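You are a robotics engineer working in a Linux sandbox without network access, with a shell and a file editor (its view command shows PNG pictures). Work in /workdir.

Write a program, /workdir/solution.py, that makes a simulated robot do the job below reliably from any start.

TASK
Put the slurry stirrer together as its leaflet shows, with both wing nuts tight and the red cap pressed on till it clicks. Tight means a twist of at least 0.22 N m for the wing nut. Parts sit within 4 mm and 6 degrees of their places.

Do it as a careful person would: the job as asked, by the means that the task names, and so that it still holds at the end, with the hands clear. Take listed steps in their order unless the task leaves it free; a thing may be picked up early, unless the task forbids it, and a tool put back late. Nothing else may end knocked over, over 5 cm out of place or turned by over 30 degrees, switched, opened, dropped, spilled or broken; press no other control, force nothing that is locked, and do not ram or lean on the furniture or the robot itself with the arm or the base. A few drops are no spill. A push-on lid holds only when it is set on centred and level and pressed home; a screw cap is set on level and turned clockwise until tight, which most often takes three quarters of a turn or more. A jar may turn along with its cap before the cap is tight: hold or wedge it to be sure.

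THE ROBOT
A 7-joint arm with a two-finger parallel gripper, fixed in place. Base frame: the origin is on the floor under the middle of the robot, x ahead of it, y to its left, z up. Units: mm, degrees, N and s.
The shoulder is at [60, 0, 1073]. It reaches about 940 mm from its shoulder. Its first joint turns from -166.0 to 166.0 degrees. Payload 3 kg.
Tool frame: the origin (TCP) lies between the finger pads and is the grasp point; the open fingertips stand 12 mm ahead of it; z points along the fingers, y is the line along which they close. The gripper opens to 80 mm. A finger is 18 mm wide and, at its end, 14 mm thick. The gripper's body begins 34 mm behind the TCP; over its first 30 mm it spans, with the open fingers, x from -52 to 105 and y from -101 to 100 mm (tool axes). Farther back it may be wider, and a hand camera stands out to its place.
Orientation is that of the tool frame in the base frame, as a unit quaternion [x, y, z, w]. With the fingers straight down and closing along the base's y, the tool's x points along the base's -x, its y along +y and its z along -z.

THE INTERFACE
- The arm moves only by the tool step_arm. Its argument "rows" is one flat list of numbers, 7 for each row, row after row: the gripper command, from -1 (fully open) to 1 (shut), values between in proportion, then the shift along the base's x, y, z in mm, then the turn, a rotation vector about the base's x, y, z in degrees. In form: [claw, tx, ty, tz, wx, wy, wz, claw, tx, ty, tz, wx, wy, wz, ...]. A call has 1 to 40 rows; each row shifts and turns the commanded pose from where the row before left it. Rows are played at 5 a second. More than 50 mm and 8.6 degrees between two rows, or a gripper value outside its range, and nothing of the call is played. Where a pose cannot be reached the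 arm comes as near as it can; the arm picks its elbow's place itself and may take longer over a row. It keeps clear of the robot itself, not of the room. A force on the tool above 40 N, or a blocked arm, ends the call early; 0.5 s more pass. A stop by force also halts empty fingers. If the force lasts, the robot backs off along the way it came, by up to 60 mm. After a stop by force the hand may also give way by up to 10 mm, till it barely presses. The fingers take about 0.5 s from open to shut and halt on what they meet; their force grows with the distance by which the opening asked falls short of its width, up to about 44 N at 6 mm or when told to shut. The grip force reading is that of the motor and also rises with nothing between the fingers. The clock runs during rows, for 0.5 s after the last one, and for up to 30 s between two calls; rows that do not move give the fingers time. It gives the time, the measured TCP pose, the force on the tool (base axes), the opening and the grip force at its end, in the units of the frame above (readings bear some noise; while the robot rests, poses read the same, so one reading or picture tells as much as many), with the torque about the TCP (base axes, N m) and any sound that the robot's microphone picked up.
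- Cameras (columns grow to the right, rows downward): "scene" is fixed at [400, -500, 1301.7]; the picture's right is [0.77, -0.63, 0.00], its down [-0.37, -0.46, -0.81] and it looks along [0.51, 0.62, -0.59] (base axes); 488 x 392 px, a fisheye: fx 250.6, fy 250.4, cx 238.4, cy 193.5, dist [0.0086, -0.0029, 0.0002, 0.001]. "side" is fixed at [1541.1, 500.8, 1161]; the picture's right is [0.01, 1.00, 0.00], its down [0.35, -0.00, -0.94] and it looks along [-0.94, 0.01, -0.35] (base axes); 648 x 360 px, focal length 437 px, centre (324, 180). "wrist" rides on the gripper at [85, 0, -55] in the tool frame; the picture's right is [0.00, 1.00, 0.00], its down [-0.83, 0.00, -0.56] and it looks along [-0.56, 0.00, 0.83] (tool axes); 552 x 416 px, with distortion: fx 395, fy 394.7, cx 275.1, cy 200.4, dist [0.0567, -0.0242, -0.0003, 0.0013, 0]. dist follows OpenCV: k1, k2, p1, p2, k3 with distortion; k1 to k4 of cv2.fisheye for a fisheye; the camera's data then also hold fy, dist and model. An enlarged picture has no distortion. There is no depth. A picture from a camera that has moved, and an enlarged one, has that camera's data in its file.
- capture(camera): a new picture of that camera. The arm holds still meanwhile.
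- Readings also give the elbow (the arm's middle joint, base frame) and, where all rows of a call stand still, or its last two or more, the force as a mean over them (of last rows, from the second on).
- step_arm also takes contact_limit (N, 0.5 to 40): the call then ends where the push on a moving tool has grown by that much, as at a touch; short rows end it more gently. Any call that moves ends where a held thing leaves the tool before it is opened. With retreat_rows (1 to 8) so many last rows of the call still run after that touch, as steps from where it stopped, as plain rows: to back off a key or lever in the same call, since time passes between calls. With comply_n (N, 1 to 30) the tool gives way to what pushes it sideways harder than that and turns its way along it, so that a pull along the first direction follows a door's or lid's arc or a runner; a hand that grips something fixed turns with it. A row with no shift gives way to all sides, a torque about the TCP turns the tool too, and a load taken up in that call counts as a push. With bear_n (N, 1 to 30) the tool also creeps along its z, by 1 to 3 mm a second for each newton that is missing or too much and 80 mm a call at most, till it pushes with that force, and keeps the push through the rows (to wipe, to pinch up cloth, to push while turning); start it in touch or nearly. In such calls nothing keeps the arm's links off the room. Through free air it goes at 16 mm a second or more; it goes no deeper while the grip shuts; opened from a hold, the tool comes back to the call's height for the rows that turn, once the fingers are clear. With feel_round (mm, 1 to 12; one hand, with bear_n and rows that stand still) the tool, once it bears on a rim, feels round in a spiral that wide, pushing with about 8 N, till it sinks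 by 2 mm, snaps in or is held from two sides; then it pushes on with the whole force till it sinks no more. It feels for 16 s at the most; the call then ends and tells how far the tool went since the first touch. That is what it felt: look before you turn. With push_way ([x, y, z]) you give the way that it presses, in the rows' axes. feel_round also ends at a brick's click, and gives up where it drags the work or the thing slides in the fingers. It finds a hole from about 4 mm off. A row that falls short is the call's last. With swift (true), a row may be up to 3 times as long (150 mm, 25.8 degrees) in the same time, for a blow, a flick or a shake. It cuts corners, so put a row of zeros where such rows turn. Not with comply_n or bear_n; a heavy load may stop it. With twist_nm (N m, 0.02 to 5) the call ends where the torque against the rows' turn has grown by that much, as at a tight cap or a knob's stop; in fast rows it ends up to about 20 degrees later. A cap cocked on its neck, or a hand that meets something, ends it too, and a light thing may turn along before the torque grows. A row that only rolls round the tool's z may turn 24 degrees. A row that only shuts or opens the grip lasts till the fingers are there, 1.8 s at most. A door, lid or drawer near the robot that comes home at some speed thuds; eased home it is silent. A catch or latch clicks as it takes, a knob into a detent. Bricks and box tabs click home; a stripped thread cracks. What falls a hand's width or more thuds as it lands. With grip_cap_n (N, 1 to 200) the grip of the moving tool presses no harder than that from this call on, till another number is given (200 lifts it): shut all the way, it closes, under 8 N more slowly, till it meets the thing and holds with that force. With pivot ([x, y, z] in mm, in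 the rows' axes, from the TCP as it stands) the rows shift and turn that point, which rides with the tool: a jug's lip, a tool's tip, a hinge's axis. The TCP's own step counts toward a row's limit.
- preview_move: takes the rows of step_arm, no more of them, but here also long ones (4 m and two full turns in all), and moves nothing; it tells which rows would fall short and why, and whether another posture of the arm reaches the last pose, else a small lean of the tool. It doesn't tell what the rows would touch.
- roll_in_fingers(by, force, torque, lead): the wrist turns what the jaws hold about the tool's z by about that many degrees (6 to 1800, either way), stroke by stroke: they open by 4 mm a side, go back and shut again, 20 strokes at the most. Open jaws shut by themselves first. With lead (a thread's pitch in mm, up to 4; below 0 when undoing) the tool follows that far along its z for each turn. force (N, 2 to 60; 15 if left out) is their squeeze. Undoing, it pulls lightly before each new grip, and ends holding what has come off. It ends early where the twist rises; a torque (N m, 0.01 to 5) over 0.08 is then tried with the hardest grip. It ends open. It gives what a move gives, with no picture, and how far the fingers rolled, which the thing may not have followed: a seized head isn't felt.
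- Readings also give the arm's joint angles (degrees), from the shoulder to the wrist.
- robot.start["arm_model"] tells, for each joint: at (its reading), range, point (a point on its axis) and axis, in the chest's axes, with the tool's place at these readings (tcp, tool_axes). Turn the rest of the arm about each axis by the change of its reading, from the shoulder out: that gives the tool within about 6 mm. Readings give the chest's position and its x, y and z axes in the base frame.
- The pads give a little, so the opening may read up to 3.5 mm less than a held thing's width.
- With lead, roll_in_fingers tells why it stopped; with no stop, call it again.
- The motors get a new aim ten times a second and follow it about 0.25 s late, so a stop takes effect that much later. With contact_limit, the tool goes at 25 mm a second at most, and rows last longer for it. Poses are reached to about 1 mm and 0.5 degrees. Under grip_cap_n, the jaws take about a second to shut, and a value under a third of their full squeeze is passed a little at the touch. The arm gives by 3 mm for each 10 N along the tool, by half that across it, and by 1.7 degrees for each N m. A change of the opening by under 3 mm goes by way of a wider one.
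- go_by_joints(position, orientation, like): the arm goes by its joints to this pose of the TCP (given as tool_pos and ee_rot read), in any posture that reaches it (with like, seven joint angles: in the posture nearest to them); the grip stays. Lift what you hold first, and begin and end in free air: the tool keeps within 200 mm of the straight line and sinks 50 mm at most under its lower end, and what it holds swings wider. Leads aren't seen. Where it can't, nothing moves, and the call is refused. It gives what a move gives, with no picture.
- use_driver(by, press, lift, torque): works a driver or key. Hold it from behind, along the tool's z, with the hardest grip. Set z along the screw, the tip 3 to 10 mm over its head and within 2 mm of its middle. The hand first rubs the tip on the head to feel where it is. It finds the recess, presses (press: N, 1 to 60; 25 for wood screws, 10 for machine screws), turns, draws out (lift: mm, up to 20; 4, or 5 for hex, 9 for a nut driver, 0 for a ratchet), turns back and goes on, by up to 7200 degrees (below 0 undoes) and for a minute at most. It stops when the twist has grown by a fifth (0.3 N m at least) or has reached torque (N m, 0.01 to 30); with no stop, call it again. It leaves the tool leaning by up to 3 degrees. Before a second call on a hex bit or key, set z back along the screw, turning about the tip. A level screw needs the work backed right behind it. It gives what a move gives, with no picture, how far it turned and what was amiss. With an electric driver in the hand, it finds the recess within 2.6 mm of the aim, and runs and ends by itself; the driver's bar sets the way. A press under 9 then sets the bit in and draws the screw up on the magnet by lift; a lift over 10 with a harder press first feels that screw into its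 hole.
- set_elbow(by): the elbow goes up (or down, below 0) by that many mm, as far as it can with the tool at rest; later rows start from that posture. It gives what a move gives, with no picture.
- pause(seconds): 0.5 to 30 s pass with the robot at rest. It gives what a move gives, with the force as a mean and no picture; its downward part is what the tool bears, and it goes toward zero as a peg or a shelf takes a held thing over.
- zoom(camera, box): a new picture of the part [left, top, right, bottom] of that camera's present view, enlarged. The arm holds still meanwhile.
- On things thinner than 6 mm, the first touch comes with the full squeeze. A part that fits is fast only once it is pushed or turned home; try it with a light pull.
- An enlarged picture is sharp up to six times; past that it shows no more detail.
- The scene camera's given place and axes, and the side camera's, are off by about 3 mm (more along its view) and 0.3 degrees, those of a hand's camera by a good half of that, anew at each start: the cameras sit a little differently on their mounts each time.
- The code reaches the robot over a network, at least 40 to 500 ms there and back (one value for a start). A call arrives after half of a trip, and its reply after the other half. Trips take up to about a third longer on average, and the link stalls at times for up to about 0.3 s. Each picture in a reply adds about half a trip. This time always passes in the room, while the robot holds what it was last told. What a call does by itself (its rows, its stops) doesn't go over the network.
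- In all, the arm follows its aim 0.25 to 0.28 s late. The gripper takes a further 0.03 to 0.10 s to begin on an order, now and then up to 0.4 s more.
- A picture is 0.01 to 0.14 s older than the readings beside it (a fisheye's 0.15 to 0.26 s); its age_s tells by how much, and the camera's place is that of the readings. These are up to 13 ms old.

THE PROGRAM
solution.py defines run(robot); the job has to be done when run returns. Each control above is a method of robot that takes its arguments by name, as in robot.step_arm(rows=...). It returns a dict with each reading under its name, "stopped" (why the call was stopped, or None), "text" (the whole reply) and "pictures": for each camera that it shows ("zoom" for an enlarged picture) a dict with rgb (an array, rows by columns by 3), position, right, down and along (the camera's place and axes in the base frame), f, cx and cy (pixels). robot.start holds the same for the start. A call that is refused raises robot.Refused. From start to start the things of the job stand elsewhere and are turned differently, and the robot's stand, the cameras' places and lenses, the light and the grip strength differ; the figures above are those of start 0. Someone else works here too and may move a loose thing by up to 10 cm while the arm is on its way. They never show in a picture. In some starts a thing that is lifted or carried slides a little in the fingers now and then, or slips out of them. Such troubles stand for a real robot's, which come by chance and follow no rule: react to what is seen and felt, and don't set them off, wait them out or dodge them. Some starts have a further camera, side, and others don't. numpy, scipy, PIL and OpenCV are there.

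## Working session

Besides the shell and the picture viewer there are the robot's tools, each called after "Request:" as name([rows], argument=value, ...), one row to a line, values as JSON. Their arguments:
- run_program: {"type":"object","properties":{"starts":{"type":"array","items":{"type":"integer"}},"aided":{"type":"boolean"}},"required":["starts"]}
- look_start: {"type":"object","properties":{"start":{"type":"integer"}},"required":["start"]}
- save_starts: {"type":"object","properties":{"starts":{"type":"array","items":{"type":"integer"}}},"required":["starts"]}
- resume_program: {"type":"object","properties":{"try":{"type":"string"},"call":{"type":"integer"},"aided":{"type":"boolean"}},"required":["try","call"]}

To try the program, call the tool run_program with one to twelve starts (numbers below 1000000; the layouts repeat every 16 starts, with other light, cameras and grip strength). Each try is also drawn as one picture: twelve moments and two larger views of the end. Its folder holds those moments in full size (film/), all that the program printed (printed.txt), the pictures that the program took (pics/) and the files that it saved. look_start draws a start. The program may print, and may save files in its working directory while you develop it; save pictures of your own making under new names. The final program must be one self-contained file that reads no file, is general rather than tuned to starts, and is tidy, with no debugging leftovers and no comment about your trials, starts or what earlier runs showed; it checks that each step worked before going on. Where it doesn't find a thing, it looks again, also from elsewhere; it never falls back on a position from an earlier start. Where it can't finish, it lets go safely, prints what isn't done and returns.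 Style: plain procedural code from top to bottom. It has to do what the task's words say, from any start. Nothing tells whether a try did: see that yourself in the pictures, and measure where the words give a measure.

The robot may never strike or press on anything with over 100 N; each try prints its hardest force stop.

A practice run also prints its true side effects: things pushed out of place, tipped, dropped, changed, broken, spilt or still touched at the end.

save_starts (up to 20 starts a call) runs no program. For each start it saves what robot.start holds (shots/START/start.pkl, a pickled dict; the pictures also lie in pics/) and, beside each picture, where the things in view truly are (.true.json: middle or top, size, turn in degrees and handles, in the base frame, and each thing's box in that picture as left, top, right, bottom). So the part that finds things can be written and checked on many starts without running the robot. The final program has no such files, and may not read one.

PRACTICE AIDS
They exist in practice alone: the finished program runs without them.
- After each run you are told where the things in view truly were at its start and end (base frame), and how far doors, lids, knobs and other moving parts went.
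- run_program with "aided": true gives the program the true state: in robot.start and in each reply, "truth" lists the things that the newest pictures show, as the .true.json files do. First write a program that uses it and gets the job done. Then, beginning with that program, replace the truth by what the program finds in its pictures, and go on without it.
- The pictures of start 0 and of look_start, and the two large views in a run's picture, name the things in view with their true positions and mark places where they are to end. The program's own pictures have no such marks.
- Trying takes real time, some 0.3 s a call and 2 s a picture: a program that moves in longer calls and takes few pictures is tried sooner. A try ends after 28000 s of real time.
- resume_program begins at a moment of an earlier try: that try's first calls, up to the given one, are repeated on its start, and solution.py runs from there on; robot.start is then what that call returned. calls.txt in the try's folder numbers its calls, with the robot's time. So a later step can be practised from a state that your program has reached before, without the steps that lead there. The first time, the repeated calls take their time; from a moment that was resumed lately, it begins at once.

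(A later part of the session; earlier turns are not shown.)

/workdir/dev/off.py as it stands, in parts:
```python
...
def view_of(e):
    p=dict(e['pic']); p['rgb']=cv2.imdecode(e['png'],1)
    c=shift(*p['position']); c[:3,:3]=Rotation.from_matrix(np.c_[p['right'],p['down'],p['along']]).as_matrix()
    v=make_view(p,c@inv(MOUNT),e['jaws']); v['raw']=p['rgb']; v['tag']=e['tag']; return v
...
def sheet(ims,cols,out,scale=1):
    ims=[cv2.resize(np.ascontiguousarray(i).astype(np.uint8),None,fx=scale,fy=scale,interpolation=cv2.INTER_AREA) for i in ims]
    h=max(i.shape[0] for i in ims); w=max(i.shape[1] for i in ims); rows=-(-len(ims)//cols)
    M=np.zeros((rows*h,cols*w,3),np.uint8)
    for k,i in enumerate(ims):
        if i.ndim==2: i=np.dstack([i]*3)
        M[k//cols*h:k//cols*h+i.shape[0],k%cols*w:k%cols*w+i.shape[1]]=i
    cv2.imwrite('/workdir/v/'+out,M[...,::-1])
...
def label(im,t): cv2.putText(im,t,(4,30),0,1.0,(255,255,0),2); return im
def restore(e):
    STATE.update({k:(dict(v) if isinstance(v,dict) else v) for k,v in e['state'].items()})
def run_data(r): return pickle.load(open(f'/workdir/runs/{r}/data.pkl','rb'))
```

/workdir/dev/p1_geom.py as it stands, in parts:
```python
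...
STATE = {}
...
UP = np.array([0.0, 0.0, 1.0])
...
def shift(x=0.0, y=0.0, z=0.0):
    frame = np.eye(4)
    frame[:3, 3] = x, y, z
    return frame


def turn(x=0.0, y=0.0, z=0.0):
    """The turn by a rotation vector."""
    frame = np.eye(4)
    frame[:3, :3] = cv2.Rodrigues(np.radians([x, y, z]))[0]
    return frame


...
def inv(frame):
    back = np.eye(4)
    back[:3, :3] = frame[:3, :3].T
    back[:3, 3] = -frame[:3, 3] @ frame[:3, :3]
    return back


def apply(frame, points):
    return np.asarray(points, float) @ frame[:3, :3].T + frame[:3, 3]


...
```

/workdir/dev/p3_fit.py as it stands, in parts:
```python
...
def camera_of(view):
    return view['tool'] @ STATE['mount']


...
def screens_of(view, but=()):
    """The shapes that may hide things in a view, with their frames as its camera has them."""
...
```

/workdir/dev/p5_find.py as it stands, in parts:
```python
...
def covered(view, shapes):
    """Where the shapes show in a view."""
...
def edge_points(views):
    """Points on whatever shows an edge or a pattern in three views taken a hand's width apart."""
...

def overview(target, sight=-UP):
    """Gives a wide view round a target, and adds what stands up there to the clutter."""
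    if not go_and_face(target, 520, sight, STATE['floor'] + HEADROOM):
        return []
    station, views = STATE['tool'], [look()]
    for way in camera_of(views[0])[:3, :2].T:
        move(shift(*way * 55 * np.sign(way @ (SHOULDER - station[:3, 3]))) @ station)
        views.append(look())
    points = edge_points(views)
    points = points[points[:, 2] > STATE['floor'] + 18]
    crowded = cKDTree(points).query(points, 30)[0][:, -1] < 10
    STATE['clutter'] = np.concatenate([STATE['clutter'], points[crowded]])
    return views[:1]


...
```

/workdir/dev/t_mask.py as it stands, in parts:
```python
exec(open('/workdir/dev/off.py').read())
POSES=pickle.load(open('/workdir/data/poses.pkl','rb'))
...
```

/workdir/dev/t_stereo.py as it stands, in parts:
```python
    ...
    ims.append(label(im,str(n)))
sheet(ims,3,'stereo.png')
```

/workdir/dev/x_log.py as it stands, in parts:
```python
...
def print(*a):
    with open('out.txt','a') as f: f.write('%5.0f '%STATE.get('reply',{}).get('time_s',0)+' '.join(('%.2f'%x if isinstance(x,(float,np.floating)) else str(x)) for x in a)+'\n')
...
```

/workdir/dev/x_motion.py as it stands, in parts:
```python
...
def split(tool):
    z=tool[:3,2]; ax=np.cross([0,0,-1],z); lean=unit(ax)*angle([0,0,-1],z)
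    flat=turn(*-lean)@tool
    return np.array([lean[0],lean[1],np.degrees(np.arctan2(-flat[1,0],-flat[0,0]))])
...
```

View /workdir/v/seeds.png

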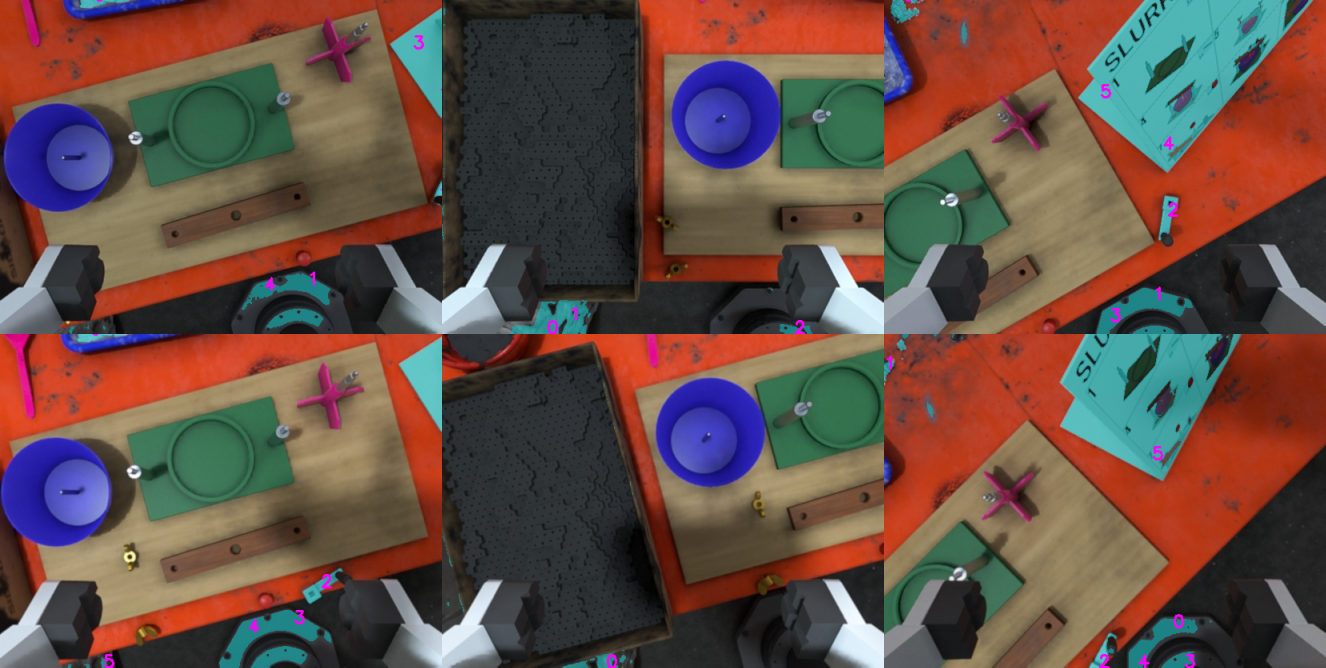

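```bash
cd /workdir && cat > dev/t_sweep.py <<'E'
exec(open('/workdir/dev/off.py').read())
def hmap(P,S,t):
    q=apply(inv(S),P); H=np.full((270,460),-50.); i=np.clip((q[:,:2]*[1,-1]+[600,330])/2.6,0,[459,269]).astype(int); np.maximum.at(H,(i[:,1],i[:,0]),q[:,2])
    im=cv2.applyColorMap(np.clip((H+20)*255/290,0,255).astype(np.uint8),cv2.COLORMAP_TURBO)[...,::-1].copy(); im[H==-50]=0; im[(H>-50)&(H<18)]=(70,70,70)
    L=apply(shift(571,41)@turn(z=18),[[-210,-97,0],[210,-97,0],[210,97,0],[-210,97,0]]); C=np.array([[-615,-255],[-345,-255],[-345,165],[-615,165]])
    for poly in (L[:,:2],C): cv2.polylines(im,[((poly*[1,-1]+[600,330])/2.6).astype(np.int32)],True,(255,255,255),1)
    return label(im,t)
ims=[]
for r in sys.argv[1:]:
    d=run_data(r); W=[e for e in d['log'] if e['tag'][0]=='overview'][:9]; restore(W[0]); S=STATE['poses']['stand']
    t=time.time(); P=np.concatenate([edge_points([view_of(e) for e in W[i:i+3]]) for i in (0,3,6)]); print(time.time()-t,len(P))
    ims.append(hmap(P,S,r[9:])); Q=P[P[:,2]>S[2,3]+18]; ims.append(hmap(Q[cKDTree(Q).query(Q,30)[0][:,-1]<10],S,'')); ims.append(hmap(d['state']['clutter'],S,''))
sheet(ims,3,'stereo.png')
E
python3 dev/t_sweep.py 014_start0 014_start10 014_start12
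```

```text
7.351635932922363 204789
6.7007896900177 192783
6.91780948638916 184145
```

View /workdir/v/stereo.png

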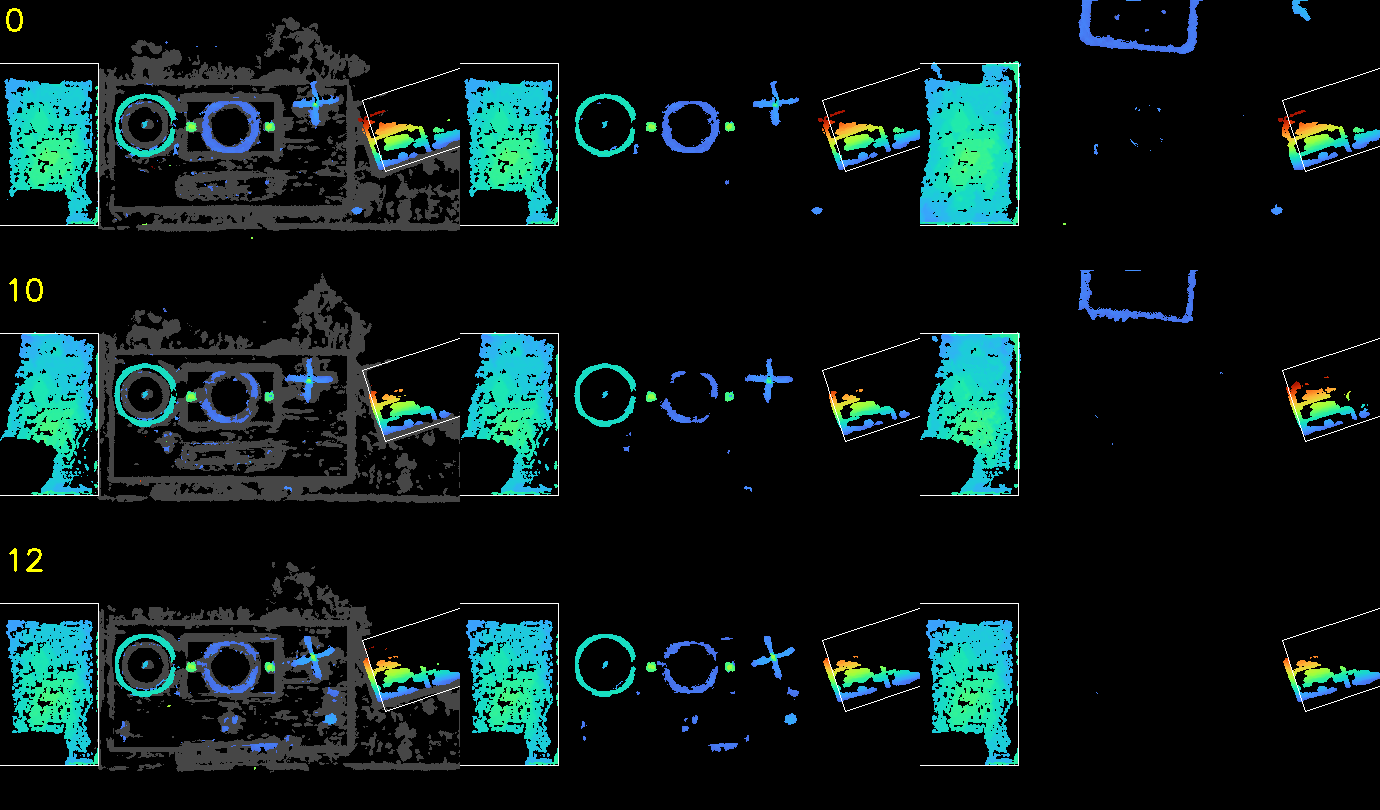

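```bash
cd /workdir && cat > dev/t_sweep2.py <<'E'
exec(open('/workdir/dev/t_sweep.py').read().split('ims=[]')[0])
def ep(views,W,C,TH,RV,BK):
    first, size = camera_of(views[0]), tuple(views[0]['size'])
    lens = np.c_[np.diag([views[0]['f']] * 2 + [1])[:, :2], [*views[0]['centre'], 1]]
    patterns = []
    for view in views:
        pattern = np.dstack([slope.mean(2) for slope in view['slopes']]+[slope[...,0]-slope[...,2] for slope in view['slopes']])
        pattern /= np.linalg.norm(pattern, axis=2, keepdims=True) + C
        pattern[covered(view, screens_of(view)[-1:])] = 0
        patterns.append(pattern)
    total=lambda p: cv2.blur(cv2.transform(p,np.ones((1,4))),(W,W))
    bulk = total(np.abs(patterns[0]))
    nearness, costs = np.linspace(1 / 900, 1 / 180, 130), []
    for near in nearness:
        cost = 0
        for view, pattern in zip(views[1:], patterns[1:]):
            offset = inv(camera_of(view)) @ first
            mapping = lens @ (offset[:3, :3] + np.outer(offset[:3, 3], UP * near)) @ np.linalg.inv(lens)
            moved = cv2.warpPerspective(pattern, mapping, size, flags=cv2.INTER_LINEAR | cv2.WARP_INVERSE_MAP)
            cost = cost + total(cv2.absdiff(moved , patterns[0])) / (2 * bulk + 1e-6)
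        costs.append(cost)
    costs = np.array(costs)
    best = np.clip(costs.argmin(0), 1, len(nearness) - 2)
    before, here, after = (np.take_along_axis(costs, best[None] + k, 0)[0] for k in (-1, 0, 1))
    rival = np.where(abs(np.arange(len(nearness))[:, None, None] - best) > 4, costs, 9).min(0)
    fine = best + np.clip(0.5 * (before - after) / np.maximum(before + after - 2 * here, 1e-6), -0.5, 0.5)
    rows, columns = np.nonzero((here < TH) & (here < RV * rival) & (bulk > BK))
    depth = 1 / np.interp(fine[rows, columns], np.arange(len(nearness)), nearness)
    return apply(first, np.c_[columns, rows, np.ones(len(rows))] @ np.linalg.inv(lens).T * depth[:, None])
ims=[]
for r in sys.argv[1:]:
    d=run_data(r); W=[e for e in d['log'] if e['tag'][0]=='overview'][:9]; restore(W[0]); S=STATE['poses']['stand']; V=[view_of(e) for e in W]
    for par,refs in (((7,0.03,0.7,0.8,0.3),1),((5,0.03,0.65,0.8,0.3),1),((5,0.03,0.65,0.8,0.3),3)):
        t=time.time(); P=np.concatenate([ep(V[i+k:i+3]+V[i:i+k],*par) for i in (0,3,6) for k in range(refs)]); print(time.time()-t,len(P))
        Q=P[P[:,2]>S[2,3]+18]; ims.append(hmap(Q[cKDTree(Q).query(Q,20*refs)[0][:,-1]<10],S,r[9:]))
sheet(ims,3,'stereo.png')
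E
sed -i 's/; C=np.array(\[\[-615,-255\],\[-345,-255\],\[-345,165\],\[-615,165\]\])/; C=np.array([[-615,-263],[-337,-263],[-337,173],[-615,173]])/' dev/t_sweep.py; python3 dev/t_sweep2.py 014_start0 014_start10 014_start12
```

```text
2.8943264484405518 324363
3.1378509998321533 284155
10.278955459594727 836730
3.6249349117279053 320209
3.380124807357788 281320
9.976797819137573 815198
3.838798999786377 301850
2.891655206680298 263991
9.019409656524658 786750
```

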